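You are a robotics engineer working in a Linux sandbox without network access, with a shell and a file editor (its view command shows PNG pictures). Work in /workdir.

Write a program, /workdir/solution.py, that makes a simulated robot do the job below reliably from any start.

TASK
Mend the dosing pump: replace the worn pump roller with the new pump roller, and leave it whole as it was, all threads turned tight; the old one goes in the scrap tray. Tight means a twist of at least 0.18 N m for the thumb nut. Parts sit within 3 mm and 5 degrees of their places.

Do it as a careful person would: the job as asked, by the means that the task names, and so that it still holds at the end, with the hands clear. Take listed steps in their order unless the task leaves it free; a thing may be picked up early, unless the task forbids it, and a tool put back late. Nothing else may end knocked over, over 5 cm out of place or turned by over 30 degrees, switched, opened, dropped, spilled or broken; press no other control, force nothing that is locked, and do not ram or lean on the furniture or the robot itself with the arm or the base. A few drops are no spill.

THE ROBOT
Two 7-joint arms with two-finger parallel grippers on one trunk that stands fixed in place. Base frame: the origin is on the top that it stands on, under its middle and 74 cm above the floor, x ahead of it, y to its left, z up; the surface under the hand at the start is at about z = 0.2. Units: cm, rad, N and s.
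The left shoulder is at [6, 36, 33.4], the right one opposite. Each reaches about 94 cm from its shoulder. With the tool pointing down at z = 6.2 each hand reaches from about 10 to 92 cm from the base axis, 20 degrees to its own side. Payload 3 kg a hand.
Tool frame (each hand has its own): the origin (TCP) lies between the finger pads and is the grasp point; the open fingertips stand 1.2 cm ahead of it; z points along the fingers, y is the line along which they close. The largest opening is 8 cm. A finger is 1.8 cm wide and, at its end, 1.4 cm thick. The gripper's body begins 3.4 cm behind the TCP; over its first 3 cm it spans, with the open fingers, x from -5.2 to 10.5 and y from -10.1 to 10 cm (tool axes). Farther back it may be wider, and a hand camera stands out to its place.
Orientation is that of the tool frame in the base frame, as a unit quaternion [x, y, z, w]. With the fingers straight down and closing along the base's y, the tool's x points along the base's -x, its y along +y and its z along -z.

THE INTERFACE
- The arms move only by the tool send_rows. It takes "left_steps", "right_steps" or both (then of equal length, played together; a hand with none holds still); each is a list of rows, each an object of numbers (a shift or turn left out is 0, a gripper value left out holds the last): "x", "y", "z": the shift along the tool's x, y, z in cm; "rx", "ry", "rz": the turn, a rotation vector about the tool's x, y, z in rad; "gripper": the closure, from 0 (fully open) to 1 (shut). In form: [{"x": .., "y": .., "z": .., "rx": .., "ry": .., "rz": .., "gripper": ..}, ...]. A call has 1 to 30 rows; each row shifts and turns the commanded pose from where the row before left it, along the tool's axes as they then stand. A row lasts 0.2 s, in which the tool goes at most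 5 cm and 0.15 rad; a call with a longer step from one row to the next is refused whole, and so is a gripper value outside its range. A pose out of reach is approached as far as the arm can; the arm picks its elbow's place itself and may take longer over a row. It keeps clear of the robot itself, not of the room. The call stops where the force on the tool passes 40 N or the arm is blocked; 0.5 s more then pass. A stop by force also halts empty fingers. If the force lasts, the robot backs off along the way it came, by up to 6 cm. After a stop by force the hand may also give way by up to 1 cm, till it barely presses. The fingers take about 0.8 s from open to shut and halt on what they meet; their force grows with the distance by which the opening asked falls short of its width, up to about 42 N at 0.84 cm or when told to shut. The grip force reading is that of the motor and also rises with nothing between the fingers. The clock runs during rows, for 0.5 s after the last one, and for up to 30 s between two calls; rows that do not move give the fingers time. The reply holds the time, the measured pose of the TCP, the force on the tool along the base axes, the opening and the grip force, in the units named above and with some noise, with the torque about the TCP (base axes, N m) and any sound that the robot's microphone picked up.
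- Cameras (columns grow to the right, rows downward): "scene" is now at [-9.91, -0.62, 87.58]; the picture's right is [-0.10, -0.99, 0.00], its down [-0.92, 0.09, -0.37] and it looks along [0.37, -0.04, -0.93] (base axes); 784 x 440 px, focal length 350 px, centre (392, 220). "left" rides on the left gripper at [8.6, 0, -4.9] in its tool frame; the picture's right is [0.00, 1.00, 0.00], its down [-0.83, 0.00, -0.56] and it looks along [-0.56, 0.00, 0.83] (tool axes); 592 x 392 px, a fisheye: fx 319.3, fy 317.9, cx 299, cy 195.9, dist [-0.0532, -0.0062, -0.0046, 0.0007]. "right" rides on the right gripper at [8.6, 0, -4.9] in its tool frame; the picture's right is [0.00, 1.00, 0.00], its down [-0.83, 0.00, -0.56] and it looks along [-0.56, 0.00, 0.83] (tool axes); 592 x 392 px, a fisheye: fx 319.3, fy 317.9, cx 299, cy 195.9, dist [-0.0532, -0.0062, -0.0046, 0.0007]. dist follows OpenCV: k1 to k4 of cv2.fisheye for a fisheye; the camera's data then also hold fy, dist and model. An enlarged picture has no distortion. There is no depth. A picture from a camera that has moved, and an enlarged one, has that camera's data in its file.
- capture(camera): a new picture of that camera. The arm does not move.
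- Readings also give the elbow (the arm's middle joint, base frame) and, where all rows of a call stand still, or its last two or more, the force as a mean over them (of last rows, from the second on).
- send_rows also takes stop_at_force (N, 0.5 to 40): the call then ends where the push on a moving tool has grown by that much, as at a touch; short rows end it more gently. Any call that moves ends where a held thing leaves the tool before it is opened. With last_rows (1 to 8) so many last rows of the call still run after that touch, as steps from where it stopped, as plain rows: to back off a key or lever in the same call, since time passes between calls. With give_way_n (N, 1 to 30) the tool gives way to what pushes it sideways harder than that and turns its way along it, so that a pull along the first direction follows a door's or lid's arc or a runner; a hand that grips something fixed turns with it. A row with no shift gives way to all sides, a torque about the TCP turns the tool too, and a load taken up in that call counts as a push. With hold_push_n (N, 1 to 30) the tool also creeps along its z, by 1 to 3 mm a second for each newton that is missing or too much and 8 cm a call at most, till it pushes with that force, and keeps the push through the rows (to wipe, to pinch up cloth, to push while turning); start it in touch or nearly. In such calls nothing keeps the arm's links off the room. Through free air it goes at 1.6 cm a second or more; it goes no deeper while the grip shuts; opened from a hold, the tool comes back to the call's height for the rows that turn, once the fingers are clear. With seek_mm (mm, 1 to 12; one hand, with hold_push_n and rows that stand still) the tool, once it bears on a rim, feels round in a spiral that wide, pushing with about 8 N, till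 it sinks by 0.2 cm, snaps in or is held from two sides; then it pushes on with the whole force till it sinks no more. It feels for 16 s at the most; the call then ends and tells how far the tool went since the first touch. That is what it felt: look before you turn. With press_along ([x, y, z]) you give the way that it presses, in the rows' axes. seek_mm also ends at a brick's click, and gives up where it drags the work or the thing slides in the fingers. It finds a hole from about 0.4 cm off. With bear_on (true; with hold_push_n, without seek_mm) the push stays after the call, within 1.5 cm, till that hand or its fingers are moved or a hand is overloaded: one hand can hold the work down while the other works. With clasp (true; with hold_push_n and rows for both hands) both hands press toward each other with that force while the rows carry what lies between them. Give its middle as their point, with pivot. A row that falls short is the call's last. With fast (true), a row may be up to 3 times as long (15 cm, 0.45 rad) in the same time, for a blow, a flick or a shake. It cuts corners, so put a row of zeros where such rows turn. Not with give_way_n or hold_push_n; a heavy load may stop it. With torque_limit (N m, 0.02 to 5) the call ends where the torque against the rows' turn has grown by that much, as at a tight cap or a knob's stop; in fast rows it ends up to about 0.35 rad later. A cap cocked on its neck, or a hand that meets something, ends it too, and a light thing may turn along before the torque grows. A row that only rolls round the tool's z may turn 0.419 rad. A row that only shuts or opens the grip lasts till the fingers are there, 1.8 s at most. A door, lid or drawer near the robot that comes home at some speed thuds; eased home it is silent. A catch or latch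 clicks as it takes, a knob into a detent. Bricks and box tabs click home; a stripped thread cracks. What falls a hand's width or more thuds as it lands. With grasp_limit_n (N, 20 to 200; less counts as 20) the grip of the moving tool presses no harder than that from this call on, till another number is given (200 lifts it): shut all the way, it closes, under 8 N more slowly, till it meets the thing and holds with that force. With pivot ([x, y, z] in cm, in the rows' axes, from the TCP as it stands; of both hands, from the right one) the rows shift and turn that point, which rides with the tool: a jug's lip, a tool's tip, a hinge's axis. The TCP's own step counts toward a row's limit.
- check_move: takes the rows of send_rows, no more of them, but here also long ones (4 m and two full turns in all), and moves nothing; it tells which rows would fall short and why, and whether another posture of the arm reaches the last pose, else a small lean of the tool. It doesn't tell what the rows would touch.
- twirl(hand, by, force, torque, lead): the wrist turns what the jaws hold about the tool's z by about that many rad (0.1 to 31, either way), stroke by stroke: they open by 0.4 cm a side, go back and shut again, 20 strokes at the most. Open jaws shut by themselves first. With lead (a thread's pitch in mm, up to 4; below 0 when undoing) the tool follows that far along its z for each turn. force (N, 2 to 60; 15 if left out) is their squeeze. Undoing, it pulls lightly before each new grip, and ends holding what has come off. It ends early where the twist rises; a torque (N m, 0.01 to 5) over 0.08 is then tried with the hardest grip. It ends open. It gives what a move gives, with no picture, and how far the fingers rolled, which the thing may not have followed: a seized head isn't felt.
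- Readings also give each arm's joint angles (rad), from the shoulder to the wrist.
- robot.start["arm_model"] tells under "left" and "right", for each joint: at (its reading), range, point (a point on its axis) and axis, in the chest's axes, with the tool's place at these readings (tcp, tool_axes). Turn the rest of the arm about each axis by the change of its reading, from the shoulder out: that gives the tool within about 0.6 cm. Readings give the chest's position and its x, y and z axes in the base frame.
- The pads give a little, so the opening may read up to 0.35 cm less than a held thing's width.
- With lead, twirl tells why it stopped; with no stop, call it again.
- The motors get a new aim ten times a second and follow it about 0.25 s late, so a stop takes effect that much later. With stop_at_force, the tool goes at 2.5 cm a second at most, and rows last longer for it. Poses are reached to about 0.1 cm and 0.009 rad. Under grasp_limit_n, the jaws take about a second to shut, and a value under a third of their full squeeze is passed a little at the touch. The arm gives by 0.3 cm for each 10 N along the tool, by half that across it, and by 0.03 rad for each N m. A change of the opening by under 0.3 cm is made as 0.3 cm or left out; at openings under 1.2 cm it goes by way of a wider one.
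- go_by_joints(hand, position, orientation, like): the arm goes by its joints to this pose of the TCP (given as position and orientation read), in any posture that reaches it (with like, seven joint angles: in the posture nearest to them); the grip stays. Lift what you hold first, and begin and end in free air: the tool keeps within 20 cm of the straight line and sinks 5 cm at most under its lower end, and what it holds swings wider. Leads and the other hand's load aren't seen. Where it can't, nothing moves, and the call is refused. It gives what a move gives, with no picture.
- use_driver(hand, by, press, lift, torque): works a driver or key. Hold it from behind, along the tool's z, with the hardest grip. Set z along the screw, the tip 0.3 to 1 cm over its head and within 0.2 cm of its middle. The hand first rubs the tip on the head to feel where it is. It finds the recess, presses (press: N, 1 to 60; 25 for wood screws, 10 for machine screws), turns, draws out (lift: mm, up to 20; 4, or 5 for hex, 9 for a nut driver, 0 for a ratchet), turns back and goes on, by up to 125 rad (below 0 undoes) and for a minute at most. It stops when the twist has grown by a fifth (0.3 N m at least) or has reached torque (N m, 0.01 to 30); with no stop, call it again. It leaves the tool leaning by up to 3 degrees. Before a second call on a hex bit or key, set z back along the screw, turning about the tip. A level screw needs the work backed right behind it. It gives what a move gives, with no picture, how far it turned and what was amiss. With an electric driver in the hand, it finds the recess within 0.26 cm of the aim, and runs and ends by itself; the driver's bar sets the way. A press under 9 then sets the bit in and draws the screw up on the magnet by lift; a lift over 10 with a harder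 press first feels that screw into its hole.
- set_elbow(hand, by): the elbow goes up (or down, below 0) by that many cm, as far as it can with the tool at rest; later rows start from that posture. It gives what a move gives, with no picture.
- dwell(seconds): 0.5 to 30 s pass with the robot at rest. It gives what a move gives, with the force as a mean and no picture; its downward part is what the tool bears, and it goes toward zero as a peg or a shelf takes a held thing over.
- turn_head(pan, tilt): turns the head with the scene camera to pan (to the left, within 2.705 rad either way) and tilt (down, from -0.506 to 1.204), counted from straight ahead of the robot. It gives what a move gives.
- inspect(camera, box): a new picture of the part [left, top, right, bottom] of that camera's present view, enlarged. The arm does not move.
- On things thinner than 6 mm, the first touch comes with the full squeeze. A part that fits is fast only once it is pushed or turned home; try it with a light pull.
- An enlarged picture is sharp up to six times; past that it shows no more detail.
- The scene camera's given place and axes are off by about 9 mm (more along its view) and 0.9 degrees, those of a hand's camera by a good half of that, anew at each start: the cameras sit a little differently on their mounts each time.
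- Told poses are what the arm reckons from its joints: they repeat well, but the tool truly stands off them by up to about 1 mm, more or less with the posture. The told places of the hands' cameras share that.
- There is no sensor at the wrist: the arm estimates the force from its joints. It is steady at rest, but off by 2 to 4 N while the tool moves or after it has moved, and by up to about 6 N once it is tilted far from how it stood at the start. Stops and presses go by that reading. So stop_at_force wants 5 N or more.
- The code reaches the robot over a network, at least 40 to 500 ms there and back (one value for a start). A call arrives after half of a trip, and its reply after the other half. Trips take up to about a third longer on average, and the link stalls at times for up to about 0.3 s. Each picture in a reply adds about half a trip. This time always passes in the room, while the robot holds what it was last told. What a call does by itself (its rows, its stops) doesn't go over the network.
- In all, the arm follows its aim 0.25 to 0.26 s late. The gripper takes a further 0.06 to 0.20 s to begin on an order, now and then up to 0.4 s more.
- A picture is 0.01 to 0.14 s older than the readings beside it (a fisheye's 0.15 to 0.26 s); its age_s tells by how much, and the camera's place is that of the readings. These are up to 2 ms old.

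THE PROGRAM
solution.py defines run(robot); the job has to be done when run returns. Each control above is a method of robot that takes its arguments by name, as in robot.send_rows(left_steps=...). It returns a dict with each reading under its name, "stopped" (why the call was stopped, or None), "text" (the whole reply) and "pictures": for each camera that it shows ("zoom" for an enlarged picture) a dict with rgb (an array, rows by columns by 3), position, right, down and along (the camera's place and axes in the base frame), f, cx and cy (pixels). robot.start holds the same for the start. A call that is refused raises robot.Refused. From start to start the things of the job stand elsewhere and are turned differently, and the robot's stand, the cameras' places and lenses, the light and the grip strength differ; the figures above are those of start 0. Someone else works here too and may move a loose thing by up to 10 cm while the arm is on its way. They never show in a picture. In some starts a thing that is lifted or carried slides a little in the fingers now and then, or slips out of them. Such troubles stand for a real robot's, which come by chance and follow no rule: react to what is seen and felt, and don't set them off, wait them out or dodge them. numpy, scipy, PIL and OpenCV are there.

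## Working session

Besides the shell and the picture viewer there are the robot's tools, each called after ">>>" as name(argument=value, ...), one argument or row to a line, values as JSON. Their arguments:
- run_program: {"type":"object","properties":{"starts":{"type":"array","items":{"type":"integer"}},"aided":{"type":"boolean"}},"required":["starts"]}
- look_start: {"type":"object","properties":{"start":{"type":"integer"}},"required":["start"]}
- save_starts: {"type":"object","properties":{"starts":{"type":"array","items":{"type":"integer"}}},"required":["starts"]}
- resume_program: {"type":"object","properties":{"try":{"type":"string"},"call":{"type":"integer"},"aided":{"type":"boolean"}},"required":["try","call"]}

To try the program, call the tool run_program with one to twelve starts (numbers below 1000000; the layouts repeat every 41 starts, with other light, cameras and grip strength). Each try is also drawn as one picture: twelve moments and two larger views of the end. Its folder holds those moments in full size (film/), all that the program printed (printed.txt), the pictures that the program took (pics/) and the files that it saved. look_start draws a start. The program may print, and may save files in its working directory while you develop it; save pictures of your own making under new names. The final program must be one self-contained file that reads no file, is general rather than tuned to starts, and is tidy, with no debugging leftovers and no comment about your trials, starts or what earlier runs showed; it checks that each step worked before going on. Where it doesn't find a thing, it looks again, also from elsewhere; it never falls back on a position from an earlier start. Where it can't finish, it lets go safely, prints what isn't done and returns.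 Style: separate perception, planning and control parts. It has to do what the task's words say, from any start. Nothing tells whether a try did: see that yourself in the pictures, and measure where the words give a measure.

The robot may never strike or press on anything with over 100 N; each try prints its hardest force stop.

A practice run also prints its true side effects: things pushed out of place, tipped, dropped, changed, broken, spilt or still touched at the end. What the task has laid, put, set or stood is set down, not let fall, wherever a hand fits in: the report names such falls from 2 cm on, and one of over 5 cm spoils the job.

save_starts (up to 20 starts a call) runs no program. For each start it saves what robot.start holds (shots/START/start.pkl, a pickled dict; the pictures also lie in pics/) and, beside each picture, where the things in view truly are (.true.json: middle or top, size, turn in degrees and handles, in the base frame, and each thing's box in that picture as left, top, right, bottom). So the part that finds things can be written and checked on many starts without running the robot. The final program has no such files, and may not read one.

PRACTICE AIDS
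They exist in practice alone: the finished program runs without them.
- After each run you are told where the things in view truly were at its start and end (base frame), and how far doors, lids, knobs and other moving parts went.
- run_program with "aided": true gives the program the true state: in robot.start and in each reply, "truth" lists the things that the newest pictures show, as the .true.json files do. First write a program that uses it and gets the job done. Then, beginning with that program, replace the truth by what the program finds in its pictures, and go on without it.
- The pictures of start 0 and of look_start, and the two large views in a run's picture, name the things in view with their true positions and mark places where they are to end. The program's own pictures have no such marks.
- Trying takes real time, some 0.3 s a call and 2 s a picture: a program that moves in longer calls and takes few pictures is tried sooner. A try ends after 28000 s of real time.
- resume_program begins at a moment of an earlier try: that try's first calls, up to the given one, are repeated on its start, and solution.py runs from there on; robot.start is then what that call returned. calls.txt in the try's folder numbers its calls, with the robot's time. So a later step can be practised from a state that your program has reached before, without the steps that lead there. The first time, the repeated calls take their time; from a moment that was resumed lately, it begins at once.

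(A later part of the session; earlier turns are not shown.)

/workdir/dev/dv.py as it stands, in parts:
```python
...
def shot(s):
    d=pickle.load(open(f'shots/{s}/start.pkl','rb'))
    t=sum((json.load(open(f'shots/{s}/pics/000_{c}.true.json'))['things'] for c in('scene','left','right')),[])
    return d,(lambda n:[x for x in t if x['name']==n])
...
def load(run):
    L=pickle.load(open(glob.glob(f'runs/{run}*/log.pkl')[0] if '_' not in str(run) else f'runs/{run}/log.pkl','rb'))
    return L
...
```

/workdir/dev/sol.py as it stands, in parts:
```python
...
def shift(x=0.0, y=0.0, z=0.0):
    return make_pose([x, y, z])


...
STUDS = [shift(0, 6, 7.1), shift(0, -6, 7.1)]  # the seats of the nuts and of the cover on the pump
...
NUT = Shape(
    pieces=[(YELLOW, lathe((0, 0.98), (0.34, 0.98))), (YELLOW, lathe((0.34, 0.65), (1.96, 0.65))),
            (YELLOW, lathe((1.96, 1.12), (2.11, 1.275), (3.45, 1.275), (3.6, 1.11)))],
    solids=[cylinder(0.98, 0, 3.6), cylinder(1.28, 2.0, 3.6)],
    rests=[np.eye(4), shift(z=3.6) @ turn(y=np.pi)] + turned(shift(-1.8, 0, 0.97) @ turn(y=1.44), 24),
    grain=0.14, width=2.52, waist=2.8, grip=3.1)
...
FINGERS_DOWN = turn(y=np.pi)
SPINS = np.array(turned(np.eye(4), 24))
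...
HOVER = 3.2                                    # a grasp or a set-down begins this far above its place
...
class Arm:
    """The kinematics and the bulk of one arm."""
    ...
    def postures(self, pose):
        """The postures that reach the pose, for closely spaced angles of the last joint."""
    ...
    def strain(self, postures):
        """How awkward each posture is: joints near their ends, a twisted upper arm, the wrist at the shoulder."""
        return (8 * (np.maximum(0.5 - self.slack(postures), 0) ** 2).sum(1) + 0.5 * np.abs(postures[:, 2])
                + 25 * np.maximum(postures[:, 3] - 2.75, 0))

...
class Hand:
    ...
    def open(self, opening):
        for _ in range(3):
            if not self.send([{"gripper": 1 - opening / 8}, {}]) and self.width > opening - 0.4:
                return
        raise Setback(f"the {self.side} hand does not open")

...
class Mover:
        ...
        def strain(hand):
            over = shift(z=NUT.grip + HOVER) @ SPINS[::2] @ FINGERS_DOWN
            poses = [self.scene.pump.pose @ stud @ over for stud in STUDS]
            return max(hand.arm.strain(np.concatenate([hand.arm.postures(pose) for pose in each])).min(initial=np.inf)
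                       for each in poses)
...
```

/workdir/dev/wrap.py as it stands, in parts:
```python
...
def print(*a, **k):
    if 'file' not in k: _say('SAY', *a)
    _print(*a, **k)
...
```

>>> run_program(
  starts=[45,64,68,69,81,52,54,58,67,41,42,43],
)

```text
start 45: the program ran to its end; ended at 1350 s after 674 calls; force stops 0; side effects: none; picture: runs/020_start45/film.png
truly, at the start (base frame, cm): pump roller middle [19.1, 62.6, 1.1], turned -137.0 degrees; pump roller middle [32.1, 43.6, 6.9], turned -90.0 degrees; pump roller middle [32.1, 47.4, 6.9], turned -90.0 degrees; pump cover middle [31.0, 45.5, 8.6], turned -90.0 degrees; thumb nut middle [31.0, 51.5, 9.1], turned -90.0 degrees; thumb nut middle [31.0, 39.5, 9.1], turned -90.0 degrees; worn pump roller middle [28.8, 45.5, 6.9], turned -90.0 degrees; doser scrap top [28.3, 26.5, 0.6], turned -66.0 degrees; dosing pump leaflet middle [54.5, 49.1, 13.5], turned -90.0 degrees; cutlery cup middle [83.0, 2.5, 20.3], turned -90.0 degrees; wash arm middle [48.5, 3.8, 1.5], turned -90.0 degrees; spray arms leaflet middle [62.9, -13.0, 13.5], turned -90.0 degrees; drive jet middle [41.7, 6.5, 1.1], turned -90.0 degrees; flushing cap middle [41.7, 12.0, 1.0], turned -90.0 degrees; wash jet middle [41.7, 1.0, 1.1], turned -90.0 degrees; cutlery cup middle [83.0, -9.5, 20.3], turned -90.0 degrees
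truly, at the end (base frame, cm): pump roller middle [28.8, 45.5, 6.9], turned 117.0 degrees; pump roller middle [32.1, 43.6, 6.9], turned -90.0 degrees; pump roller middle [32.1, 47.4, 6.9], turned -90.0 degrees; pump cover middle [30.9, 45.5, 8.6], turned -90.0 degrees; thumb nut middle [31.0, 51.5, 9.1], turned 120.0 degrees; thumb nut middle [31.0, 39.5, 9.1], turned -15.0 degrees; worn pump roller middle [28.4, 26.3, 1.7], turned 145.0 degrees; doser scrap top [28.3, 26.5, 0.6], turned -66.0 degrees; cutlery cup middle [83.0, 2.5, 20.3], turned -90.0 degrees; flushing cap middle [41.7, 12.0, 1.0], turned -90.0 degrees; wash arm middle [48.5, 3.8, 1.5], turned -90.0 degrees; saucer middle [84.0, 18.0, 14.9], turned -90.0 degrees; drive jet middle [41.7, 6.5, 1.1], turned -90.0 degrees; wash jet middle [41.7, 1.0, 1.1], turned -90.0 degrees; flushing cap middle [34.2, 9.5, 1.0], turned -90.0 degrees; coffee cup middle [86.2, 31.1, 17.3], turned -20.0 degrees
Done: look round.
Done: take off the nuts.
Done: take off the cover.
Done: scrap the worn roller.
Done: fit the new roller.
Done: put the cover back.
Done: screw the nuts tight.
Done: check the scrap tray.

start 64: the program ran to its end; ended at 1403 s after 641 calls; force stops 0; side effects: none; picture: runs/020_start64/film.png
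truly, at the start (base frame, cm): pump roller middle [17.8, 60.9, 1.1], turned -12.0 degrees; pump roller middle [32.1, 33.6, 6.9], turned -90.0 degrees; pump roller middle [32.1, 37.4, 6.9], turned -90.0 degrees; pump cover middle [31.0, 35.5, 8.6], turned -90.0 degrees; thumb nut middle [31.0, 41.5, 9.1], turned -90.0 degrees; thumb nut middle [31.0, 29.5, 9.1], turned -90.0 degrees; worn pump roller middle [28.8, 35.5, 6.9], turned -90.0 degrees; doser scrap top [21.9, 19.0, 0.6], turned -73.0 degrees; saucer middle [84.0, 8.0, 14.9], turned -90.0 degrees; cutlery cup middle [83.0, -7.5, 20.3], turned -90.0 degrees; coffee cup middle [86.2, 21.1, 17.3], turned -20.0 degrees; dosing pump leaflet middle [55.8, 44.8, 13.5], turned -90.0 degrees; flushing cap middle [41.7, 2.0, 1.0], turned -90.0 degrees; wash arm middle [48.5, -6.2, 1.5], turned -90.0 degrees; drive jet middle [41.7, -3.5, 1.1], turned -90.0 degrees; wash jet middle [41.7, -9.0, 1.1], turned -90.0 degrees
truly, at the end (base frame, cm): pump roller middle [28.8, 35.5, 6.9], turned -35.0 degrees; pump roller middle [32.1, 33.6, 6.9], turned -90.0 degrees; pump roller middle [32.1, 37.4, 6.9], turned -90.0 degrees; pump cover middle [31.0, 35.5, 8.6], turned -90.0 degrees; thumb nut middle [31.0, 41.5, 9.1], turned -112.0 degrees; thumb nut middle [31.0, 29.5, 9.1], turned 3.0 degrees; worn pump roller middle [21.7, 19.1, 1.7], turned -172.0 degrees; doser scrap top [21.9, 19.0, 0.6], turned -73.0 degrees; flushing cap middle [41.7, 2.0, 1.0], turned -90.0 degrees; drive jet middle [41.7, -3.5, 1.1], turned -90.0 degrees; flushing cap middle [34.2, -0.5, 1.0], turned -90.0 degrees; wash jet middle [41.7, -9.0, 1.1], turned -90.0 degrees; wash arm middle [48.5, -6.2, 1.5], turned -90.0 degrees; wash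 jet middle [26.7, 2.0, 1.1], turned -90.0 degrees; wash jet middle [26.7, -3.5, 1.1], turned -90.0 degrees; wash jet middle [41.7, -14.5, 1.1], turned -90.0 degrees
Done: look round.
Done: take off the nuts.
Done: take off the cover.
Done: scrap the worn roller.
Done: fit the new roller.
Done: put the cover back.
Done: screw the nuts tight.
Done: check the scrap tray.

start 68: the program ran to its end; ended at 1492 s after 674 calls; force stops 0; side effects: none; picture: runs/020_start68/film.png
truly, at the start (base frame, cm): pump roller middle [21.4, 53.3, 1.1], turned 36.0 degrees; pump roller middle [32.1, 33.6, 6.9], turned -90.0 degrees; pump roller middle [32.1, 37.4, 6.9], turned -90.0 degrees; pump cover middle [31.0, 35.5, 8.6], turned -90.0 degrees; thumb nut middle [31.0, 41.5, 9.1], turned -90.0 degrees; thumb nut middle [31.0, 29.5, 9.1], turned -90.0 degrees; worn pump roller middle [28.8, 35.5, 6.9], turned -90.0 degrees; doser scrap top [31.9, 19.9, 0.6], turned -79.0 degrees; dosing pump leaflet middle [58.8, 34.5, 13.5], turned -88.0 degrees; flushing cap middle [41.7, 2.0, 1.0], turned -90.0 degrees; drive jet middle [41.7, -3.5, 1.1], turned -90.0 degrees; wash arm middle [48.5, -6.2, 1.5], turned -90.0 degrees; flushing cap middle [34.2, -0.5, 1.0], turned -90.0 degrees; wash jet middle [41.7, -9.0, 1.1], turned -90.0 degrees; scrap tray middle [31.9, 19.9, 1.3], turned -79.0 degrees; cutlery cup middle [83.0, -7.5, 20.3], turned -90.0 degrees
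truly, at the end (base frame, cm): pump roller middle [28.8, 35.4, 6.9], turned -64.0 degrees; pump roller middle [32.1, 33.6, 6.9], turned -90.0 degrees; pump roller middle [32.1, 37.4, 6.9], turned -90.0 degrees; pump cover middle [31.0, 35.5, 8.6], turned -90.0 degrees; thumb nut middle [31.0, 41.5, 9.1], turned 69.0 degrees; thumb nut middle [31.0, 29.5, 9.1], turned 27.0 degrees; worn pump roller middle [31.9, 19.8, 1.7], turned -37.0 degrees; doser scrap top [31.9, 19.9, 0.6], turned -79.0 degrees; flushing cap middle [41.7, 2.0, 1.0], turned -90.0 degrees; dosing pump leaflet middle [58.8, 34.5, 13.5], turned -88.0 degrees; drive jet middle [41.7, -3.5, 1.1], turned -90.0 degrees; wash arm middle [48.5, -6.2, 1.5], turned -90.0 degrees; flushing cap middle [34.2, -0.5, 1.0], turned -90.0 degrees; saucer middle [84.0, 8.0, 14.9], turned -90.0 degrees; wash jet middle [41.7, -9.0, 1.1], turned -90.0 degrees; cutlery cup middle [83.0, -7.5, 20.3], turned -90.0 degrees
Done: look round.
Done: take off the nuts.
Done: take off the cover.
Done: scrap the worn roller.
Done: fit the new roller.
Done: put the cover back.
Done: screw the nuts tight.
Done: check the scrap tray.

start 69: the program ran to its end; ended at 1812 s after 1017 calls; force stops 0; side effects: none; picture: runs/020_start69/film.png
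truly, at the start (base frame, cm): pump roller middle [24.0, 56.2, 1.3], turned 125.0 degrees; pump roller middle [32.1, 33.6, 6.9], turned -90.0 degrees; pump roller middle [32.1, 37.4, 6.9], turned -90.0 degrees; pump cover middle [31.0, 35.5, 8.6], turned -90.0 degrees; thumb nut middle [31.0, 41.5, 9.1], turned -90.0 degrees; thumb nut middle [31.0, 29.5, 9.1], turned -90.0 degrees; worn pump roller middle [28.8, 35.5, 6.9], turned -90.0 degrees; doser scrap top [34.9, 18.0, 0.6], turned -102.0 degrees; flushing cap middle [41.7, 2.0, 1.0], turned -90.0 degrees; wash arm middle [48.5, -6.2, 1.5], turned -90.0 degrees; drive jet middle [41.7, -3.5, 1.1], turned -90.0 degrees; wash jet middle [41.7, -9.0, 1.1], turned -90.0 degrees; flushing cap middle [34.2, -0.5, 1.0], turned -90.0 degrees; wash jet middle [41.7, -14.5, 1.1], turned -90.0 degrees; spray arms leaflet middle [62.9, -23.0, 13.5], turned -90.0 degrees; scrap tray middle [34.9, 18.0, 1.3], turned -102.0 degrees
truly, at the end (base frame, cm): pump roller middle [28.8, 35.5, 6.9], turned 48.0 degrees; pump roller middle [32.1, 33.6, 6.9], turned -90.0 degrees; pump roller middle [32.1, 37.4, 6.9], turned -90.0 degrees; pump cover middle [31.0, 35.4, 8.6], turned -90.0 degrees; thumb nut middle [19.0, 12.9, 1.8], turned -21.0 degrees; thumb nut middle [23.6, 20.6, 2.0], turned -107.0 degrees; worn pump roller middle [34.7, 18.1, 1.7], turned -4.0 degrees; doser scrap top [34.9, 18.0, 0.6], turned -102.0 degrees; wash jet middle [26.7, 1.9, 1.1], turned -90.0 degrees; wash jet middle [26.7, -3.5, 1.1], turned -90.0 degrees; scrap tray middle [34.9, 18.0, 1.3], turned -102.0 degrees; flushing cap middle [34.2, -0.5, 1.0], turned -90.0 degrees
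Trying again, as the new roller is not to be found.
Done: look round.
Done: take off the nuts.
Done: take off the cover.
Done: scrap the worn roller.
Trying again, as the new roller is no longer where it was.
Done: fit the new roller.
Done: put the cover back.
Giving up, as the first thumb nut could not be brought to its place.
Not done: screw the nuts tight, check the scrap tray.

start 81: the program ran to its end; ended at 1204 s after 584 calls; force stops 0; side effects: none; picture: runs/020_start81/film.png
truly, at the start (base frame, cm): pump roller middle [12.3, 4.3, 1.1], turned 50.0 degrees; pump roller middle [32.1, 13.6, 6.9], turned -90.0 degrees; pump roller middle [32.1, 17.4, 6.9], turned -90.0 degrees; pump cover middle [31.0, 15.5, 8.6], turned -90.0 degrees; thumb nut middle [31.0, 21.5, 9.1], turned -90.0 degrees; thumb nut middle [31.0, 9.5, 9.1], turned -90.0 degrees; worn pump roller middle [28.8, 15.5, 6.9], turned -90.0 degrees; doser scrap top [33.1, -4.4, 0.6], turned -97.0 degrees; dosing pump leaflet middle [55.6, 14.7, 13.5], turned -101.0 degrees; coffee cup middle [86.2, 1.1, 17.3], turned -20.0 degrees; onion end middle [85.0, 19.2, 15.9], turned -70.0 degrees; saucer middle [84.0, -12.0, 14.9], turned -90.0 degrees; dinner plate middle [88.5, 21.5, 15.2], turned -50.0 degrees; carrot end middle [90.9, 18.2, 15.8], turned -79.0 degrees; cabbage stalk middle [88.0, 24.0, 16.0], turned -90.0 degrees; cutlery cup middle [83.0, -27.5, 20.3], turned -90.0 degrees
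truly, at the end (base frame, cm): pump roller middle [28.8, 15.5, 6.9], turned 0.0 degrees; pump roller middle [32.1, 13.6, 6.9], turned -90.0 degrees; pump roller middle [32.1, 17.4, 6.9], turned -90.0 degrees; pump cover middle [31.0, 15.5, 8.6], turned -90.0 degrees; thumb nut middle [31.0, 21.5, 9.1], turned -81.0 degrees; thumb nut middle [31.0, 9.5, 9.1], turned -51.0 degrees; worn pump roller middle [33.2, -4.5, 1.7], turned -66.0 degrees; doser scrap top [33.1, -4.4, 0.6], turned -97.0 degrees; dosing pump leaflet middle [55.6, 14.7, 13.5], turned -101.0 degrees; scrap tray middle [33.1, -4.4, 1.3], turned -97.0 degrees; flushing cap middle [41.7, -18.0, 1.0], turned -90.0 degrees
Done: look round.
Done: take off the nuts.
Done: take off the cover.
Done: scrap the worn roller.
Done: fit the new roller.
Done: put the cover back.
Done: screw the nuts tight.
Done: check the scrap tray.

start 52: the program ran to its end; ended at 1341 s after 683 calls; force stops 0; side effects: none; picture: runs/020_start52/film.png
truly, at the start (base frame, cm): pump roller middle [15.9, 25.4, 1.3], turned -116.0 degrees; pump roller middle [22.1, 8.6, 6.9], turned -90.0 degrees; pump roller middle [22.1, 12.4, 6.9], turned -90.0 degrees; pump cover middle [21.0, 10.5, 8.6], turned -90.0 degrees; thumb nut middle [21.0, 16.5, 9.1], turned -90.0 degrees; thumb nut middle [21.0, 4.5, 9.1], turned -90.0 degrees; worn pump roller middle [18.8, 10.5, 6.9], turned -90.0 degrees; doser scrap top [20.8, -6.9, 0.6], turned -117.0 degrees; dosing pump leaflet middle [42.3, 15.6, 13.5], turned -91.0 degrees; coffee cup middle [76.2, -3.9, 17.3], turned -20.0 degrees; onion end middle [75.0, 14.2, 15.9], turned -70.0 degrees; dinner plate middle [78.5, 16.5, 15.2], turned -50.0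 degrees; cabbage stalk middle [78.0, 19.0, 16.0], turned -90.0 degrees; saucer middle [74.0, -17.0, 14.9], turned -90.0 degrees; carrot end middle [80.9, 13.2, 15.8], turned -79.0 degrees
truly, at the end (base frame, cm): pump roller middle [18.8, 10.5, 6.9], turned -43.0 degrees; pump roller middle [22.1, 8.6, 6.9], turned -90.0 degrees; pump roller middle [22.1, 12.4, 6.9], turned -90.0 degrees; pump cover middle [21.1, 10.6, 8.6], turned -90.0 degrees; thumb nut middle [21.0, 16.5, 9.1], turned 112.0 degrees; thumb nut middle [21.0, 4.5, 9.1], turned 156.0 degrees; worn pump roller middle [20.7, -6.8, 1.7], turned 14.0 degrees; doser scrap top [20.8, -6.9, 0.6], turned -117.0 degrees; dosing pump leaflet middle [42.3, 15.6, 13.5], turned -91.0 degrees; scrap tray middle [20.8, -6.9, 1.3], turned -117.0 degrees
Done: look round.
Done: take off the nuts.
Done: take off the cover.
Done: scrap the worn roller.
Done: fit the new roller.
Done: put the cover back.
Done: screw the nuts tight.
Done: check the scrap tray.

start 54: the program ran to its end; ended at 1368 s after 620 calls; force stops 0; side effects: none; picture: runs/020_start54/film.png
truly, at the start (base frame, cm): pump roller middle [15.8, 24.8, 1.1], turned 79.0 degrees; pump roller middle [27.1, 8.6, 6.9], turned -90.0 degrees; pump roller middle [27.1, 12.4, 6.9], turned -90.0 degrees; pump cover middle [26.0, 10.5, 8.6], turned -90.0 degrees; thumb nut middle [26.0, 16.5, 9.1], turned -90.0 degrees; thumb nut middle [26.0, 4.5, 9.1], turned -90.0 degrees; worn pump roller middle [23.8, 10.5, 6.9], turned -90.0 degrees; doser scrap top [25.5, -9.6, 0.6], turned -126.0 degrees; coffee cup middle [81.2, -3.9, 17.3], turned -20.0 degrees; saucer middle [79.0, -17.0, 14.9], turned -90.0 degrees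; onion end middle [80.0, 14.2, 15.9], turned -70.0 degrees; dosing pump leaflet middle [46.8, 19.6, 13.5], turned -95.0 degrees; carrot end middle [85.9, 13.2, 15.8], turned -79.0 degrees; dinner plate middle [83.5, 16.5, 15.2], turned -50.0 degrees; cabbage stalk middle [83.0, 19.0, 16.0], turned -90.0 degrees; cutlery cup middle [78.0, -32.5, 20.3], turned -90.0 degrees
truly, at the end (base frame, cm): pump roller middle [23.8, 10.5, 6.9], turned 67.0 degrees; pump roller middle [27.1, 8.6, 6.9], turned -90.0 degrees; pump roller middle [27.1, 12.4, 6.9], turned -91.0 degrees; pump cover middle [26.0, 10.5, 8.6], turned -90.0 degrees; thumb nut middle [26.0, 16.5, 9.1], turned -143.0 degrees; thumb nut middle [26.0, 4.5, 9.1], turned -124.0 degrees; worn pump roller middle [25.4, -9.7, 1.7], turned 64.0 degrees; doser scrap top [25.5, -9.6, 0.6], turned -126.0 degrees; dosing pump leaflet middle [46.8, 19.6, 13.5], turned -95.0 degrees; scrap tray middle [25.5, -9.6, 1.3], turned -126.0 degrees
Done: look round.
Done: take off the nuts.
Done: take off the cover.
Done: scrap the worn roller.
Done: fit the new roller.
Done: put the cover back.
Done: screw the nuts tight.
Done: check the scrap tray.

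start 58: the program ran to its end; ended at 1555 s after 677 calls; force stops 0; side effects: none; picture: runs/020_start58/film.png
truly, at the start (base frame, cm): pump roller middle [13.3, 24.4, 1.1], turned -4.0 degrees; pump roller middle [27.1, 8.6, 6.9], turned -90.0 degrees; pump roller middle [27.1, 12.4, 6.9], turned -90.0 degrees; pump cover middle [26.0, 10.5, 8.6], turned -90.0 degrees; thumb nut middle [26.0, 16.5, 9.1], turned -90.0 degrees; thumb nut middle [26.0, 4.5, 9.1], turned -90.0 degrees; worn pump roller middle [23.8, 10.5, 6.9], turned -90.0 degrees; doser scrap top [30.8, -8.8, 0.6], turned -75.0 degrees; coffee cup middle [81.2, -3.9, 17.3], turned -20.0 degrees; onion end middle [80.0, 14.2, 15.9], turned -70.0 degrees; saucer middle [79.0, -17.0, 14.9], turned -90.0 degrees; carrot end middle [85.9, 13.2, 15.8], turned -79.0 degrees; dinner plate middle [83.5, 16.5, 15.2], turned -50.0 degrees; cabbage stalk middle [83.0, 19.0, 16.0], turned -90.0 degrees; dosing pump leaflet middle [53.9, 17.3, 13.5], turned -88.0 degrees; soup bowl middle [95.5, -6.5, 17.2], turned -90.0 degrees
truly, at the end (base frame, cm): pump roller middle [23.8, 10.5, 6.9], turned 142.0 degrees; pump roller middle [27.1, 8.6, 6.9], turned -90.0 degrees; pump roller middle [27.1, 12.4, 6.9], turned -90.0 degrees; pump cover middle [26.0, 10.5, 8.6], turned -90.0 degrees; thumb nut middle [26.0, 16.5, 9.1], turned 170.0 degrees; thumb nut middle [26.0, 4.5, 9.1], turned -100.0 degrees; worn pump roller middle [30.6, -8.7, 1.7], turned 150.0 degrees; doser scrap top [30.8, -8.8, 0.6], turned -75.0 degrees; dosing pump leaflet middle [53.9, 17.3, 13.5], turned -88.0 degrees; scrap tray middle [30.8, -8.8, 1.3], turned -75.0 degrees
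Done: look round.
Done: take off the nuts.
Done: take off the cover.
Done: scrap the worn roller.
Done: fit the new roller.
Trying again, as the cover does not go onto its seat.
Done: put the cover back.
Done: screw the nuts tight.
Done: check the scrap tray.

start 67: the program ran to its end; ended at 1285 s after 622 calls; force stops 0; side effects: none; picture: runs/020_start67/film.png
truly, at the start (base frame, cm): pump roller middle [13.4, 23.3, 1.1], turned -174.0 degrees; pump roller middle [27.1, 8.6, 6.9], turned -90.0 degrees; pump roller middle [27.1, 12.4, 6.9], turned -90.0 degrees; pump cover middle [26.0, 10.5, 8.6], turned -90.0 degrees; thumb nut middle [26.0, 16.5, 9.1], turned -90.0 degrees; thumb nut middle [26.0, 4.5, 9.1], turned -90.0 degrees; worn pump roller middle [23.8, 10.5, 6.9], turned -90.0 degrees; doser scrap top [17.0, -7.5, 0.6], turned -120.0 degrees; dosing pump leaflet middle [48.1, 16.2, 13.5], turned -76.0 degrees; onion end middle [80.0, 14.1, 15.9], turned -70.0 degrees; coffee cup middle [81.2, -3.9, 17.3], turned -20.0 degrees; cabbage stalk middle [83.0, 19.0, 16.0], turned -90.0 degrees; dinner plate middle [83.5, 16.5, 15.2], turned -50.0 degrees; carrot end middle [85.9, 13.2, 15.8], turned -79.0 degrees; saucer middle [79.0, -17.0, 14.9], turned -90.0 degrees; soup bowl middle [95.5, -6.5, 17.2], turned -90.0 degrees
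truly, at the end (base frame, cm): pump roller middle [23.8, 10.5, 6.9], turned 179.0 degrees; pump roller middle [27.1, 8.6, 6.9], turned -90.0 degrees; pump roller middle [27.1, 12.4, 6.9], turned -81.0 degrees; pump cover middle [25.9, 10.5, 8.6], turned -90.0 degrees; thumb nut middle [26.0, 16.5, 9.1], turned -145.0 degrees; thumb nut middle [26.0, 4.5, 9.1], turned 77.0 degrees; worn pump roller middle [16.9, -7.4, 1.7], turned -63.0 degrees; doser scrap top [17.0, -7.5, 0.6], turned -120.0 degrees; dosing pump leaflet middle [48.1, 16.2, 13.5], turned -76.0 degrees; scrap tray middle [16.9, -7.5, 1.3], turned -120.0 degrees
Done: look round.
Done: take off the nuts.
Done: take off the cover.
Done: scrap the worn roller.
Done: fit the new roller.
Done: put the cover back.
Trying again, as the second thumb nut has slipped out of the fingers.
Done: screw the nuts tight.
Done: check the scrap tray.

start 41: the program ran to its end; ended at 1437 s after 611 calls; force stops 0; side effects: none; picture: runs/020_start41/film.png
truly, at the start (base frame, cm): pump roller middle [17.1, 14.5, 1.3], turned 62.0 degrees; pump roller middle [27.1, 8.6, 6.9], turned -90.0 degrees; pump roller middle [27.1, 12.4, 6.9], turned -90.0 degrees; pump cover middle [26.0, 10.5, 8.6], turned -90.0 degrees; thumb nut middle [26.0, 16.5, 9.1], turned -90.0 degrees; thumb nut middle [26.0, 4.5, 9.1], turned -90.0 degrees; worn pump roller middle [23.8, 10.5, 6.9], turned -90.0 degrees; doser scrap top [19.6, -8.2, 0.6], turned -76.0 degrees; coffee cup middle [81.2, -3.9, 17.3], turned -20.0 degrees; saucer middle [79.0, -17.0, 14.9], turned -90.0 degrees; onion end middle [80.0, 14.1, 15.9], turned -70.0 degrees; dosing pump leaflet middle [49.3, 10.0, 13.5], turned -87.0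 degrees; cutlery cup middle [78.0, -32.5, 20.3], turned -90.0 degrees; carrot end middle [85.9, 13.2, 15.8], turned -79.0 degrees; dinner plate middle [83.5, 16.5, 15.2], turned -50.0 degrees; cabbage stalk middle [83.0, 19.0, 16.0], turned -90.0 degrees
truly, at the end (base frame, cm): pump roller middle [23.8, 10.5, 6.9], turned 95.0 degrees; pump roller middle [27.1, 8.6, 6.9], turned -90.0 degrees; pump roller middle [27.1, 12.4, 6.9], turned -90.0 degrees; pump cover middle [26.1, 10.5, 8.6], turned -90.0 degrees; thumb nut middle [26.0, 16.5, 9.1], turned -160.0 degrees; thumb nut middle [26.0, 4.5, 9.1], turned -23.0 degrees; worn pump roller middle [19.4, -7.9, 1.7], turned 52.0 degrees; doser scrap top [19.6, -8.2, 0.6], turned -76.0 degrees; dosing pump leaflet middle [49.3, 10.0, 13.5], turned -87.0 degrees; scrap tray middle [19.6, -8.2, 1.3], turned -76.0 degrees
Done: look round.
Done: take off the nuts.
Done: take off the cover.
Done: scrap the worn roller.
Done: fit the new roller.
Done: put the cover back.
Done: screw the nuts tight.
Done: check the scrap tray.

start 42: the program ran to its end; ended at 1238 s after 594 calls; force stops 0; side effects: none; picture: runs/020_start42/film.png
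truly, at the start (base frame, cm): pump roller middle [24.2, 32.2, 1.3], turned 28.0 degrees; pump roller middle [32.1, 13.6, 6.9], turned -90.0 degrees; pump roller middle [32.1, 17.4, 6.9], turned -90.0 degrees; pump cover middle [31.0, 15.5, 8.6], turned -90.0 degrees; thumb nut middle [31.0, 21.5, 9.1], turned -90.0 degrees; thumb nut middle [31.0, 9.5, 9.1], turned -90.0 degrees; worn pump roller middle [28.8, 15.5, 6.9], turned -90.0 degrees; doser scrap top [28.6, -1.5, 0.6], turned -103.0 degrees; dosing pump leaflet middle [52.8, 17.7, 13.5], turned -98.0 degrees; coffee cup middle [86.2, 1.1, 17.3], turned -20.0 degrees; onion end middle [85.0, 19.1, 15.9], turned -70.0 degrees; scrap tray middle [28.6, -1.5, 1.3], turned -103.0 degrees; flushing cap middle [41.7, -18.0, 1.0], turned -90.0 degrees; saucer middle [84.0, -12.0, 14.9], turned -90.0 degrees; dinner plate middle [88.5, 21.5, 15.2], turned -50.0 degrees; cabbage stalk middle [88.0, 24.0, 16.0], turned -90.0 degrees
truly, at the end (base frame, cm): pump roller middle [28.8, 15.5, 6.9], turned 35.0 degrees; pump roller middle [32.1, 13.6, 6.9], turned -90.0 degrees; pump roller middle [32.1, 17.4, 6.9], turned -90.0 degrees; pump cover middle [31.0, 15.5, 8.6], turned -90.0 degrees; thumb nut middle [31.0, 21.5, 9.1], turned -49.0 degrees; thumb nut middle [31.0, 9.5, 9.1], turned -119.0 degrees; worn pump roller middle [28.5, -1.5, 1.7], turned -29.0 degrees; doser scrap top [28.6, -1.5, 0.6], turned -103.0 degrees; dosing pump leaflet middle [52.8, 17.7, 13.5], turned -98.0 degrees; scrap tray middle [28.6, -1.5, 1.3], turned -103.0 degrees
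Done: look round.
Done: take off the nuts.
Done: take off the cover.
Done: scrap the worn roller.
Done: fit the new roller.
Done: put the cover back.
Done: screw the nuts tight.
Done: check the scrap tray.

start 43: the program ran to its end; ended at 1497 s after 602 calls; force stops 0; side effects: none; picture: runs/020_start43/film.png
truly, at the start (base frame, cm): pump roller middle [29.8, 37.4, 1.3], turned 43.0 degrees; pump roller middle [32.1, 13.6, 6.9], turned -90.0 degrees; pump roller middle [32.1, 17.4, 6.9], turned -90.0 degrees; pump cover middle [31.0, 15.5, 8.6], turned -90.0 degrees; thumb nut middle [31.0, 21.5, 9.1], turned -90.0 degrees; thumb nut middle [31.0, 9.5, 9.1], turned -90.0 degrees; worn pump roller middle [28.8, 15.5, 6.9], turned -90.0 degrees; doser scrap top [12.3, 18.1, 0.4], turned -84.0 degrees; dosing pump leaflet middle [54.0, 25.4, 13.5], turned -96.0 degrees; coffee cup middle [86.2, 1.1, 17.3], turned -20.0 degrees; onion end middle [85.0, 19.2, 15.9], turned -70.0 degrees; flushing cap middle [41.7, -18.0, 1.0], turned -90.0 degrees; saucer middle [84.0, -12.0, 14.9], turned -90.0 degrees; dinner plate middle [88.5, 21.5, 15.2], turned -50.0 degrees; cabbage stalk middle [88.0, 24.0, 16.0], turned -90.0 degrees; carrot end middle [90.9, 18.2, 15.8], turned -79.0 degrees
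truly, at the end (base frame, cm): pump roller middle [28.8, 15.5, 6.9], turned 86.0 degrees; pump roller middle [32.1, 13.6, 6.9], turned -90.0 degrees; pump roller middle [32.1, 17.4, 6.9], turned -90.0 degrees; pump cover middle [31.0, 15.5, 8.6], turned -90.0 degrees; thumb nut middle [31.0, 21.5, 9.1], turned 36.0 degrees; thumb nut middle [31.0, 9.5, 9.1], turned 33.0 degrees; worn pump roller middle [12.1, 18.2, 1.5], turned -99.0 degrees; doser scrap top [12.3, 18.1, 0.4], turned -84.0 degrees; scrap tray middle [12.3, 18.1, 1.1], turned -84.0 degrees
Done: look round.
Done: take off the nuts.
Done: take off the cover.
Done: scrap the worn roller.
Done: fit the new roller.
Done: put the cover back.
Done: screw the nuts tight.
Done: check the scrap tray.
```

View /workdir/runs/020_start69/film.png

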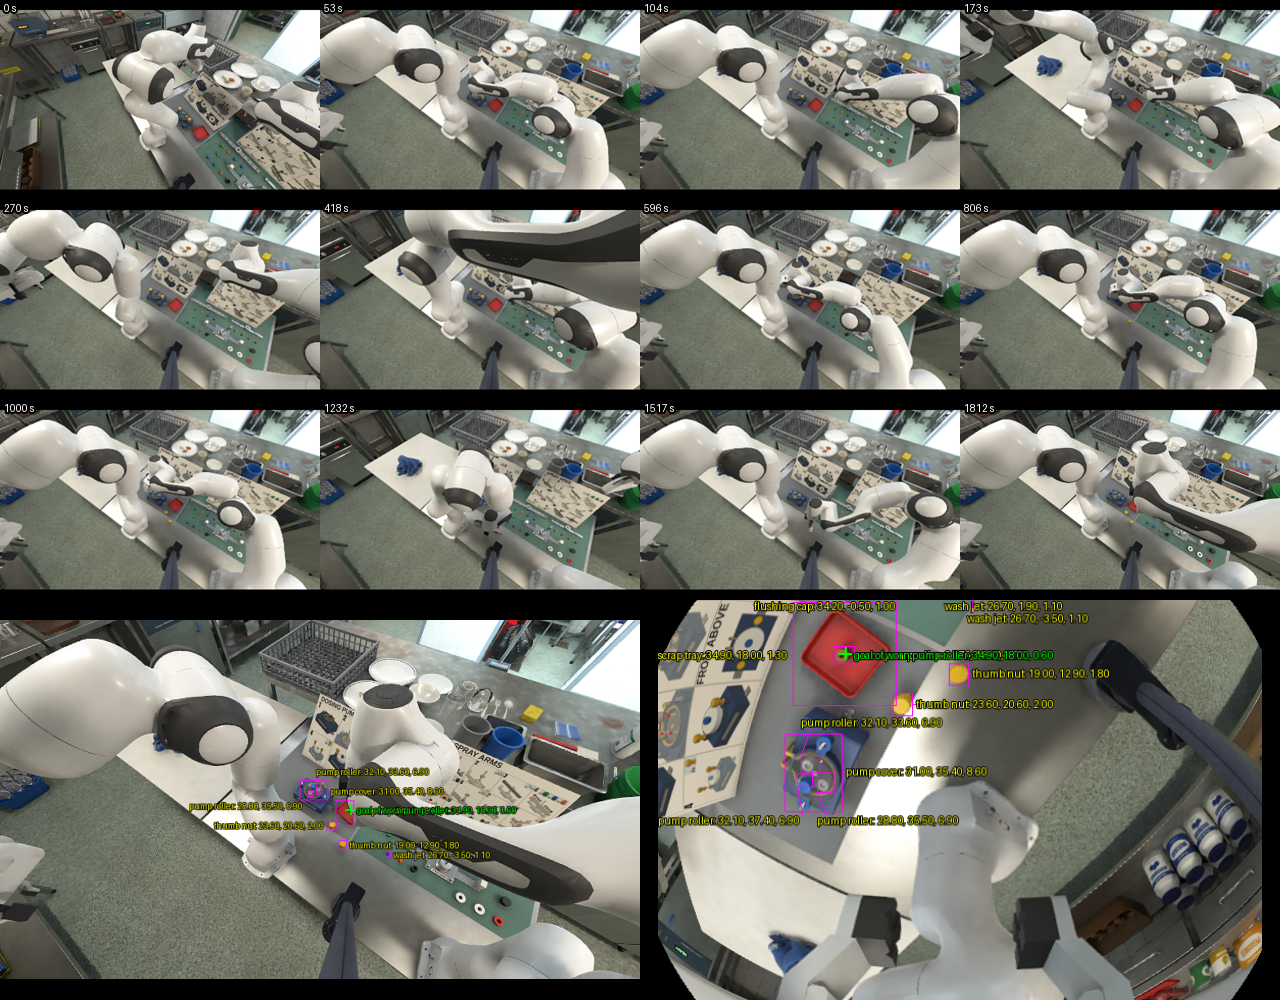

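```bash
cd /workdir && awk '{printf "%s:%s:%s ", $1, int($2), substr($4,1,4)}' runs/020_start69/calls.txt | fold -w 4000 | sed -n 3,5p; echo; python3 - <<'E'
import json,glob
for f in sorted(glob.glob('/workdir/runs/020_start69/pics/*.json'),key=lambda f:int(f.split('/')[-1].split('_')[0])):
    if 'zoom' in f: continue
    j=json.load(open(f)); n=f.split('/')[-1][:-5]
    print(n,[round(x) for x in j['position']],end='; ')
E
```

```text
275:dwel 616:1275:capt 617:1276:chec 618:1277:send 619:1279:dwel 620:1279:capt 621:1281:dwel 622:1281:capt 623:1283:chec 624:1286:send 625:1287:dwel 626:1287:capt 627:1288:chec 628:1291:send 629:1292:dwel 630:1292:capt 631:1294:send 632:1294:chec 633:1296:send 634:1297:dwel 635:1297:capt 636:1299:send 637:1300:send 638:1301:send 639:1303:send 640:1304:dwel 641:1304:capt 642:1307:send 643:1308:dwel 644:1308:capt 645:1310:go_b 646:1312:go_b 647:1314:go_b 648:1315:dwel 649:1315:capt 650:1317:send 651:1318:dwel 652:1318:capt 653:1319:send 654:1325:send 655:1327:send 656:1329:send 657:1330:go_b 658:1333:go_b 659:1334:go_b 660:1335:chec 661:1337:send 662:1338:dwel 663:1338:capt 664:1340:chec 665:1343:send 666:1344:dwel 667:1344:capt 668:1345:chec 669:1349:send 670:1350:dwel 671:1350:capt 672:1351:chec 673:1354:send 674:1355:dwel 675:1356:capt 676:1362:send 677:1362:chec 678:1367:send 679:1370:go_b 680:1371:go_b 681:1372:dwel 682:1373:capt 683:1375:send 684:1376:send 685:1377:send 686:1379:dwel 687:1379:capt 688:1381:send 689:1382:dwel 690:1383:capt 691:1383:chec 692:1387:send 693:1389:dwel 694:1389:capt 695:1390:send 696:1391:send 697:1392:send 698:1393:dwel 699:1393:capt 700:1395:send 701:1400:send 702:1402:send 703:1404:send 704:1404:chec 705:1406:send 706:1407:dwel 707:1407:capt 708:1408:chec 709:1411:send 710:1412:dwel 711:1413:capt 712:1414:chec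 713:1418:send 714:1419:dwel 715:1419:capt 716:1420:chec 717:1423:send 718:1424:dwel 719:1424:capt 720:1427:send 721:1427:chec 722:1429:send 723:1430:dwel 724:1430:capt 725:1432:send 726:1433:send 727:1435:send 728:1436:dwel 729:1436:capt 730:1439:send 731:1440:dwel 732:1440:capt 733:1441:chec 734:1442:send 735:1443:dwel 736:1444:capt 737:1445:send 738:1450:send 739:1451:send 740:1454:send 741:1454:chec 742:1456:send 743:1457:dwel 744:1457:capt 745:1458:chec 746:1461:send 747:1462:dwel 748:1462:capt 749:1465:send 750:1465:chec 751:1466:send 752:1468:dwel 753:1468:capt 754:1470:send 755:1471:send 756:1472:send 757:1474:dwel 758:1474:capt 759:1476:send 760:1477:dwel 761:1478:capt 762:1479:chec 763:1480:send 764:1481:dwel 765:1482:capt 766:1483:send 767:1488:send 768:1489:send 769:1491:send 770:1492:chec 771:1493:send 772:1495:dwel 773:1495:capt 774:1496:chec 775:1499:send 776:1500:dwel 777:1501:capt 778:1503:send 779:1503:chec 780:1506:send 781:1507:dwel 782:1507:capt 783:1509:send 784:1510:send 785:1511:send 786:1513:send 787:1514:dwel 788:1514:capt 789:1516:send 790:1518:dwel 791:1518:capt 792:1519:chec 793:1520:send 794:1521:dwel 795:1521:capt 796:1523:send 797:1528:send 798:1529:send 799:1531:send 800:1532:chec 801:1533:send 802:1534:dwel 803:1535:capt 804:1535:chec 805:1538:send 806:1540:dwel 807:1540:capt 808:1542:send 809:1543:chec 810:1544:send 811:1545:dwel 812:1546:capt 813:1547:send 814:1549:send 815:1550:send 816:1551:send 817:1552:dwel 818:1553:capt 819:1555:send 820:1556:dwel 821:1556:capt 822:1557:chec 823:1558:send 824:1559:dwel 825:1560:capt 826:1561:send 827:1566:send 828:1567:send 829:1570:send 830:1570:chec 831:1572:send 832:1573:dwel 833:1573:capt 834:1574:chec 835:1577:send 836:1579:dwel 837:1579:capt 838:1581:send 839:1582:chec 840:1583:send 841:1584:dwel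 842:1585:capt 843:1586:send 844:1588:send 845:1589:send 846:1590:dwel 847:1590:capt 848:1593:send 849:1594:dwel 850:1594:capt 851:1595:chec 852:1596:send 853:1598:dwel 854:1598:capt 855:1600:send 856:1604:send 857:1606:send 858:1608:send 859:1608:chec 860:1610:send 861:1611:dwel 862:1611:capt 863:1612:chec 864:1615:send 865:1616:dwel 866:1617:capt 867:1619:send 868:1620:chec 869:1621:send 870:1622:dwel 871:1622:capt 872:1624:send 873:1625:send 874:1627:send 875:1628:dwel 876:1628:capt 877:1631:send 878:1632:dwel 879:1632:capt 880:1633:chec 881:1635:send 882:1636:dwel 883:1636:capt 884:1638:send 885:1642:send 886:1644:send 887:1646:send 888:1646:chec 889:1648:send 890:1649:dwel 891:1649:capt 892:1650:chec 893:1653:send 894:1654:dwel 895:1655:capt 896:1657:send 897:1657:chec 898:1659:send 899:1660:dwel 900:1660:capt 9
01:1662:send 902:1663:send 903:1664:send 904:1665:send 905:1666:send 906:1667:send 907:1669:send 908:1670:dwel 909:1670:capt 910:1673:send 911:1674:dwel 912:1674:capt 913:1675:chec 914:1676:send 915:1678:dwel 916:1678:capt 917:1680:send 918:1684:send 919:1686:send 920:1688:send 921:1688:chec 922:1690:send 923:1691:dwel 924:1691:capt 925:1692:chec 926:1695:send 927:1696:dwel 928:1697:capt 929:1699:send 930:1700:chec 931:1701:send 932:1703:dwel 933:1703:capt 934:1704:send 935:1706:send 936:1707:send 937:1709:dwel 938:1709:capt 939:1711:send 940:1712:dwel 941:1713:capt 942:1714:chec 943:1715:send 944:1716:dwel 945:1717:capt 946:1718:send 947:1723:send 948:1725:send 949:1727:send 950:1728:chec 951:1729:send 952:1730:dwel 953:1730:capt 954:1731:chec 955:1734:send 956:1735:dwel 957:1736:capt 958:1738:send 959:1739:chec 960:1740:send 961:1741:dwel 962:1742:capt 963:1743:send 964:1745:send 965:1746:send 966:1747:dwel 967:1748:capt 968:1750:send 969:1751:dwel 970:1751:capt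 971:1753:chec 972:1754:send 973:1755:dwel 974:1755:capt 975:1757:send 976:1762:send 977:1763:send 978:1765:send 979:1766:chec 980:1767:send 981:1769:dwel 982:1769:capt 983:1770:chec 984:1773:send 985:1774:dwel 986:1774:capt 987:1777:send 988:1777:chec 989:1778:send 990:1780:dwel 991:1780:capt 992:1781:send 993:1783:send 994:1784:send 995:1786:dwel 996:1786:capt 997:1788:send 998:1789:dwel 999:1790:capt 1000:1791:chec 1001:1792:send 1002:1793:dwel 1003:1793:capt 1004:1795:send 1005:1800:send 1006:1801:send 1007:1803:send 1008:1805:go_b 1009:1806:go_b 1010:1808:go_b 1011:1809:go_b 1012:1811:go_b 
000_left [34, 53, 44]; 000_scene [-11, 7, 90]; 000_right [40, 2, 38]; 014_scene [-10, 4, 88]; 030_right [25, 29, 22]; 035_right [35, 27, 22]; 041_right [39, 39, 19]; 050_right [33, 20, 18]; 057_right [22, 37, 18]; 062_right [27, 21, 14]; 067_right [29, 12, 14]; 072_right [37, 2, 14]; 077_right [49, -3, 14]; 080_right [49, -3, 14]; 100_right [48, -4, 14]; 104_right [38, 3, 14]; 127_right [32, 34, 22]; 141_right [46, 23, 27]; 145_right [40, 32, 22]; 161_right [42, 12, 27]; 173_right [26, 12, 27]; 185_left [31, 56, 14]; 189_left [27, 66, 14]; 196_left [16, 54, 14]; 200_left [23, 50, 12]; 206_right [27, 3, 14]; 210_right [32, 12, 14]; 214_right [56, -7, 14]; 219_right [54, 4, 14]; 221_right [54, 4, 14]; 250_right [45, -3, 14]; 255_right [36, 6, 14]; 281_right [35, 32, 22]; 293_left [30, 50, 14]; 298_left [32, 60, 14]; 302_left [24, 65, 12]; 309_left [16, 54, 12]; 314_left [16, 52, 14]; 318_left [26, 48, 14]; 329_right [37, 31, 23]; 333_right [31, 46, 23]; 340_right [35, 33, 17]; 387_right [38, 47, 16]; 390_right [38, 46, 18]; 394_right [21, 24, 9]; 403_right [21, 23, 16]; 407_right [28, 14, 16]; 411_right [39, 27, 23]; 415_right [35, 37, 23]; 420_right [32, 38, 18]; 466_right [37, 36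, 16]; 469_right [37, 36, 18]; 474_right [32, 23, 11]; 482_right [32, 23, 16]; 486_right [23, 29, 16]; 490_right [33, 44, 22]; 495_right [40, 36, 22]; 500_right [22, 36, 18]; 506_right [22, 36, 15]; 509_right [22, 36, 18]; 515_right [18, 6, 12]; 523_right [18, 6, 17]; 527_right [26, 0, 17]; 532_right [31, 27, 20]; 536_right [25, 28, 20]; 540_right [35, 29, 20]; 544_right [37, 38, 20]; 548_right [33, 28, 20]; 553_right [37, 32, 16]; 558_right [37, 32, 13]; 561_right [37, 32, 16]; 565_right [42, 14, 14]; 569_right [41, 24, 15]; 574_right [39, 26, 11]; 582_right [39, 26, 15]; 586_right [43, 16, 15]; 590_right [43, 16, 14]; 594_right [34, 10, 14]; 604_left [31, 52, 14]; 608_left [30, 62, 14]; 621_left [30, 50, 14]; 625_left [31, 61, 14]; 630_left [32, 58, 11]; 635_left [32, 58, 7]; 638_left [32, 58, 11]; 655_left [20, 14, 11]; 670_right [9, 3, 14]; 674_right [20, 12, 14]; 679_right [18, 18, 9]; 683_right [16, 19, 14]; 685_right [16, 19, 14]; 689_right [19, 12, 14]; 693_right [10, 20, 14]; 699_right [12, 19, 9]; 705_right [12, 19, 6]; 708_right [12, 19, 9]; 713_right [37, 31, 14]; 716_right [37, 31, 14]; 727_right [36, 31, 20]; 731_right [35, 42, 20]; 735_right [31, 16, 17]; 739_right [35, 6, 17]; 747_right [19, 8, 14]; 752_right [19, 8, 11]; 755_right [19, 8, 14]; 759_right [22, 36, 18]; 764_right [22, 36, 17]; 772_right [22, 35, 22]; 776_right [29, 27, 23]; 780_right [19, 6, 15]; 784_right [27, 12, 16]; 789_right [27, 14, 11]; 794_right [27, 14, 8]; 798_right [27, 14, 11]; 802_right [27, 13, 11]; 810_right [28, 13, 16]; 814_right [21, 21, 16]; 819_right [21, 21, 11]; 824_right [21, 21, 8]; 827_right [21, 21, 11]; 831_right [23, 20, 11]; 839_right [23, 21, 16]; 843_right [26, 9, 16]; 848_right [22, 5, 11]; 854_right [22, 5, 8]; 858_right [22, 5, 11]; 862_right [21, 5, 11]; 870_right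 [21, 5, 16]; 874_right [28, 13, 16]; 879_right [28, 12, 11]; 885_right [27, 12, 8]; 888_right [27, 12, 11]; 892_right [28, 13, 11]; 900_right [28, 13, 16]; 904_right [21, 5, 16]; 909_right [21, 5, 11]; 914_right [21, 5, 8]; 917_right [21, 5, 11]; 922_right [21, 5, 11]; 930_right [21, 5, 16]; 934_right [11, 9, 16]; 939_right [12, 8, 11]; 944_right [12, 8, 8]; 947_right [12, 8, 11]; 951_right [12, 9, 11]; 959_right [12, 9, 16]; 963_right [21, 5, 16]; 968_right [22, 5, 11]; 977_right [22, 5, 8]; 980_right [22, 5, 11]; 984_right [21, 5, 11]; 993_right [21, 5, 16]; 997_right [12, 9, 16]; 1002_right [12, 8, 11]; 1007_right [12, 8, 8]; 1010_right [12, 8, 11]; 1014_right [13, 7, 11]; 1022_right [13, 7, 16]; 1026_right [23, 6, 16]; 1031_right [22, 5, 11]; 1036_right [22, 5, 8]; 1039_right [22, 5, 11]; 1043_right [21, 5, 11]; 1051_right [21, 5, 16]; 1056_right [11, 9, 16]; 1061_right [11, 9, 11]; 1066_right [11, 9, 8]; 1069_right [11, 9, 11]; 1073_right [12, 9, 11]; 
```

```bash
cd /workdir && cat dev/dv.py | head -30; cat > dev/t23.py <<'E'
from mock import *
seen={}
for s in range(30):
    d,T=shot(s); c=T('pump cover')[0]; seen.setdefault((round(c['centre'][0],1),round(c['centre'][1],1),c['yaw']),[]).append(s)
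print(seen)
d,T=shot(28); arms={h:Arm(d,h) for h in('right','left')}
over = shift(z=NUT.grip + HOVER) @ SPINS[::2] @ FINGERS_DOWN
for x in (21,26,31,36):
  for y in (5.5,10.5,15.5,20.5,25.5,28,30.5,32,33,34,35,35.5,36.5,45.5):
    o=[]
    for h,a in arms.items():
        r=[]
        for st in STUDS:
            ps=[a.postures(p) for p in shift(x,y,.2)@st@over]
            r.append((a.strain(np.concatenate(ps)).min(initial=np.inf),sum(len(p)>0 for p in ps)))
        o.append(f"{h} {max(v for v,_ in r):.2f} spins {min(n for _,n in r)}")
    print(x,y,*o)
E
cd dev && OMP_NUM_THREADS=1 python t23.py
```

```text
import sys,json,pickle,time,glob; sys.path.insert(0,'dev')
from sol import *
np.set_printoptions(precision=2,suppress=True,linewidth=170)
def yaw(T): return np.degrees(np.arctan2(T[1,0],T[0,0]))
def shot(s):
    d=pickle.load(open(f'shots/{s}/start.pkl','rb'))
    t=sum((json.load(open(f'shots/{s}/pics/000_{c}.true.json'))['things'] for c in('scene','left','right')),[])
    return d,(lambda n:[x for x in t if x['name']==n])
def draw(v,items,centre=None,half=None,size=400,label=''):
    if centre is None:
        px=v.project(transform(items[0][1],items[0][0].points)); centre=(px.min(0)+px.max(0))/2; half=half or np.ptp(px,axis=0).max()*0.75
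    k=size/2/half; M=np.array([[k,0,size/2-k*centre[0]],[0,k,size/2-k*centre[1]]])
    im=np.uint8(cv2.warpAffine(v.rgb,M,(size,size),flags=cv2.INTER_CUBIC).clip(0,255)).copy()
    for (sh,T),col in zip(items,[(255,0,255),(0,255,0),(0,255,255),(255,128,0)]*9):
        for p in outline(v,sh,T).pixels: cv2.circle(im,tuple(np.rint(M@[*p,1]).astype(int).tolist()),1,col,-1)
    cv2.putText(im,str(label),(4,16),0,0.5,(255,0,0),2)
    return im
def sheet(ims,cols,path='dev/a.png'):
    ims=list(ims)
    while len(ims)%cols: ims.append(ims[0]*0)
    cv2.imwrite(path,np.vstack([np.hstack(ims[k:k+cols]) for k in range(0,len(ims),cols)])[...,::-1])
def tr(e,name):
    t=e['truth']; t=t['things'] if isinstance(t,dict) else t
    return [x for x in t if x['name']==name]
def load(run):
    L=pickle.load(open(glob.glob(f'runs/{run}*/log.pkl')[0] if '_' not in str(run) else f'runs/{run}/log.pkl','rb'))
    return L
def view(e,raw=False,L=None):
    p=dict(e['pic']); p['rgb']=cv2.imdecode(p['png'],1); v=View.of(p)
    if raw: return vTraceback (most recent call last):
  File "/workdir/dev/t23.py", line 4, in <module>
    d,T=shot(s); c=T('pump cover')[0]; seen.setdefault((round(c['centre'][0],1),round(c['centre'][1],1),c['yaw']),[]).append(s)
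        ~~~~^^^
  File "/workdir/dev/dv.py", line 6, in shot
    d=pickle.load(open(f'shots/{s}/start.pkl','rb'))
                  ~~~~^^^^^^^^^^^^^^^^^^^^^^^^^^^^^
FileNotFoundError: [Errno 2] No such file or directory: 'shots/0/start.pkl'
```

```bash
cd /workdir && python3 -c "
from PIL import Image
d='runs/020_start69/pics/'
fs=['340_right.png','387_right.png','394_right.png','794_right.png','077_right.png','014_scene.png']
ims=[Image.open(d+f).convert('RGB').resize((592,392)) for f in fs]
o=Image.new('RGB',(592*3,392*2))
for i,m in enumerate(ims): o.paste(m,((i%3)*592,(i//3)*392))
o.save('/tmp/s69.png')
import json
for f in ['340_right','387_right','420_right','466_right']:
    j=json.load(open(d+f+'.json')); print(f,j['position'],j['along'],j['right'])
"
```

```text
340_right [35.39, 33.32, 16.64] [-0.3342, 0.632, -0.6992] [-0.8831, -0.4691, -0.0018]
387_right [38.04, 46.51, 16.24] [-0.503, -0.2929, -0.8132] [0.6542, -0.7439, -0.1368]
420_right [31.94, 38.1, 18.47] [-0.0704, -0.5603, -0.8253] [0.9923, -0.1233, -0.001]
466_right [37.0, 35.62, 16.27] [-0.3977, -0.3981, -0.8267] [0.7093, -0.705, -0.0018]
```

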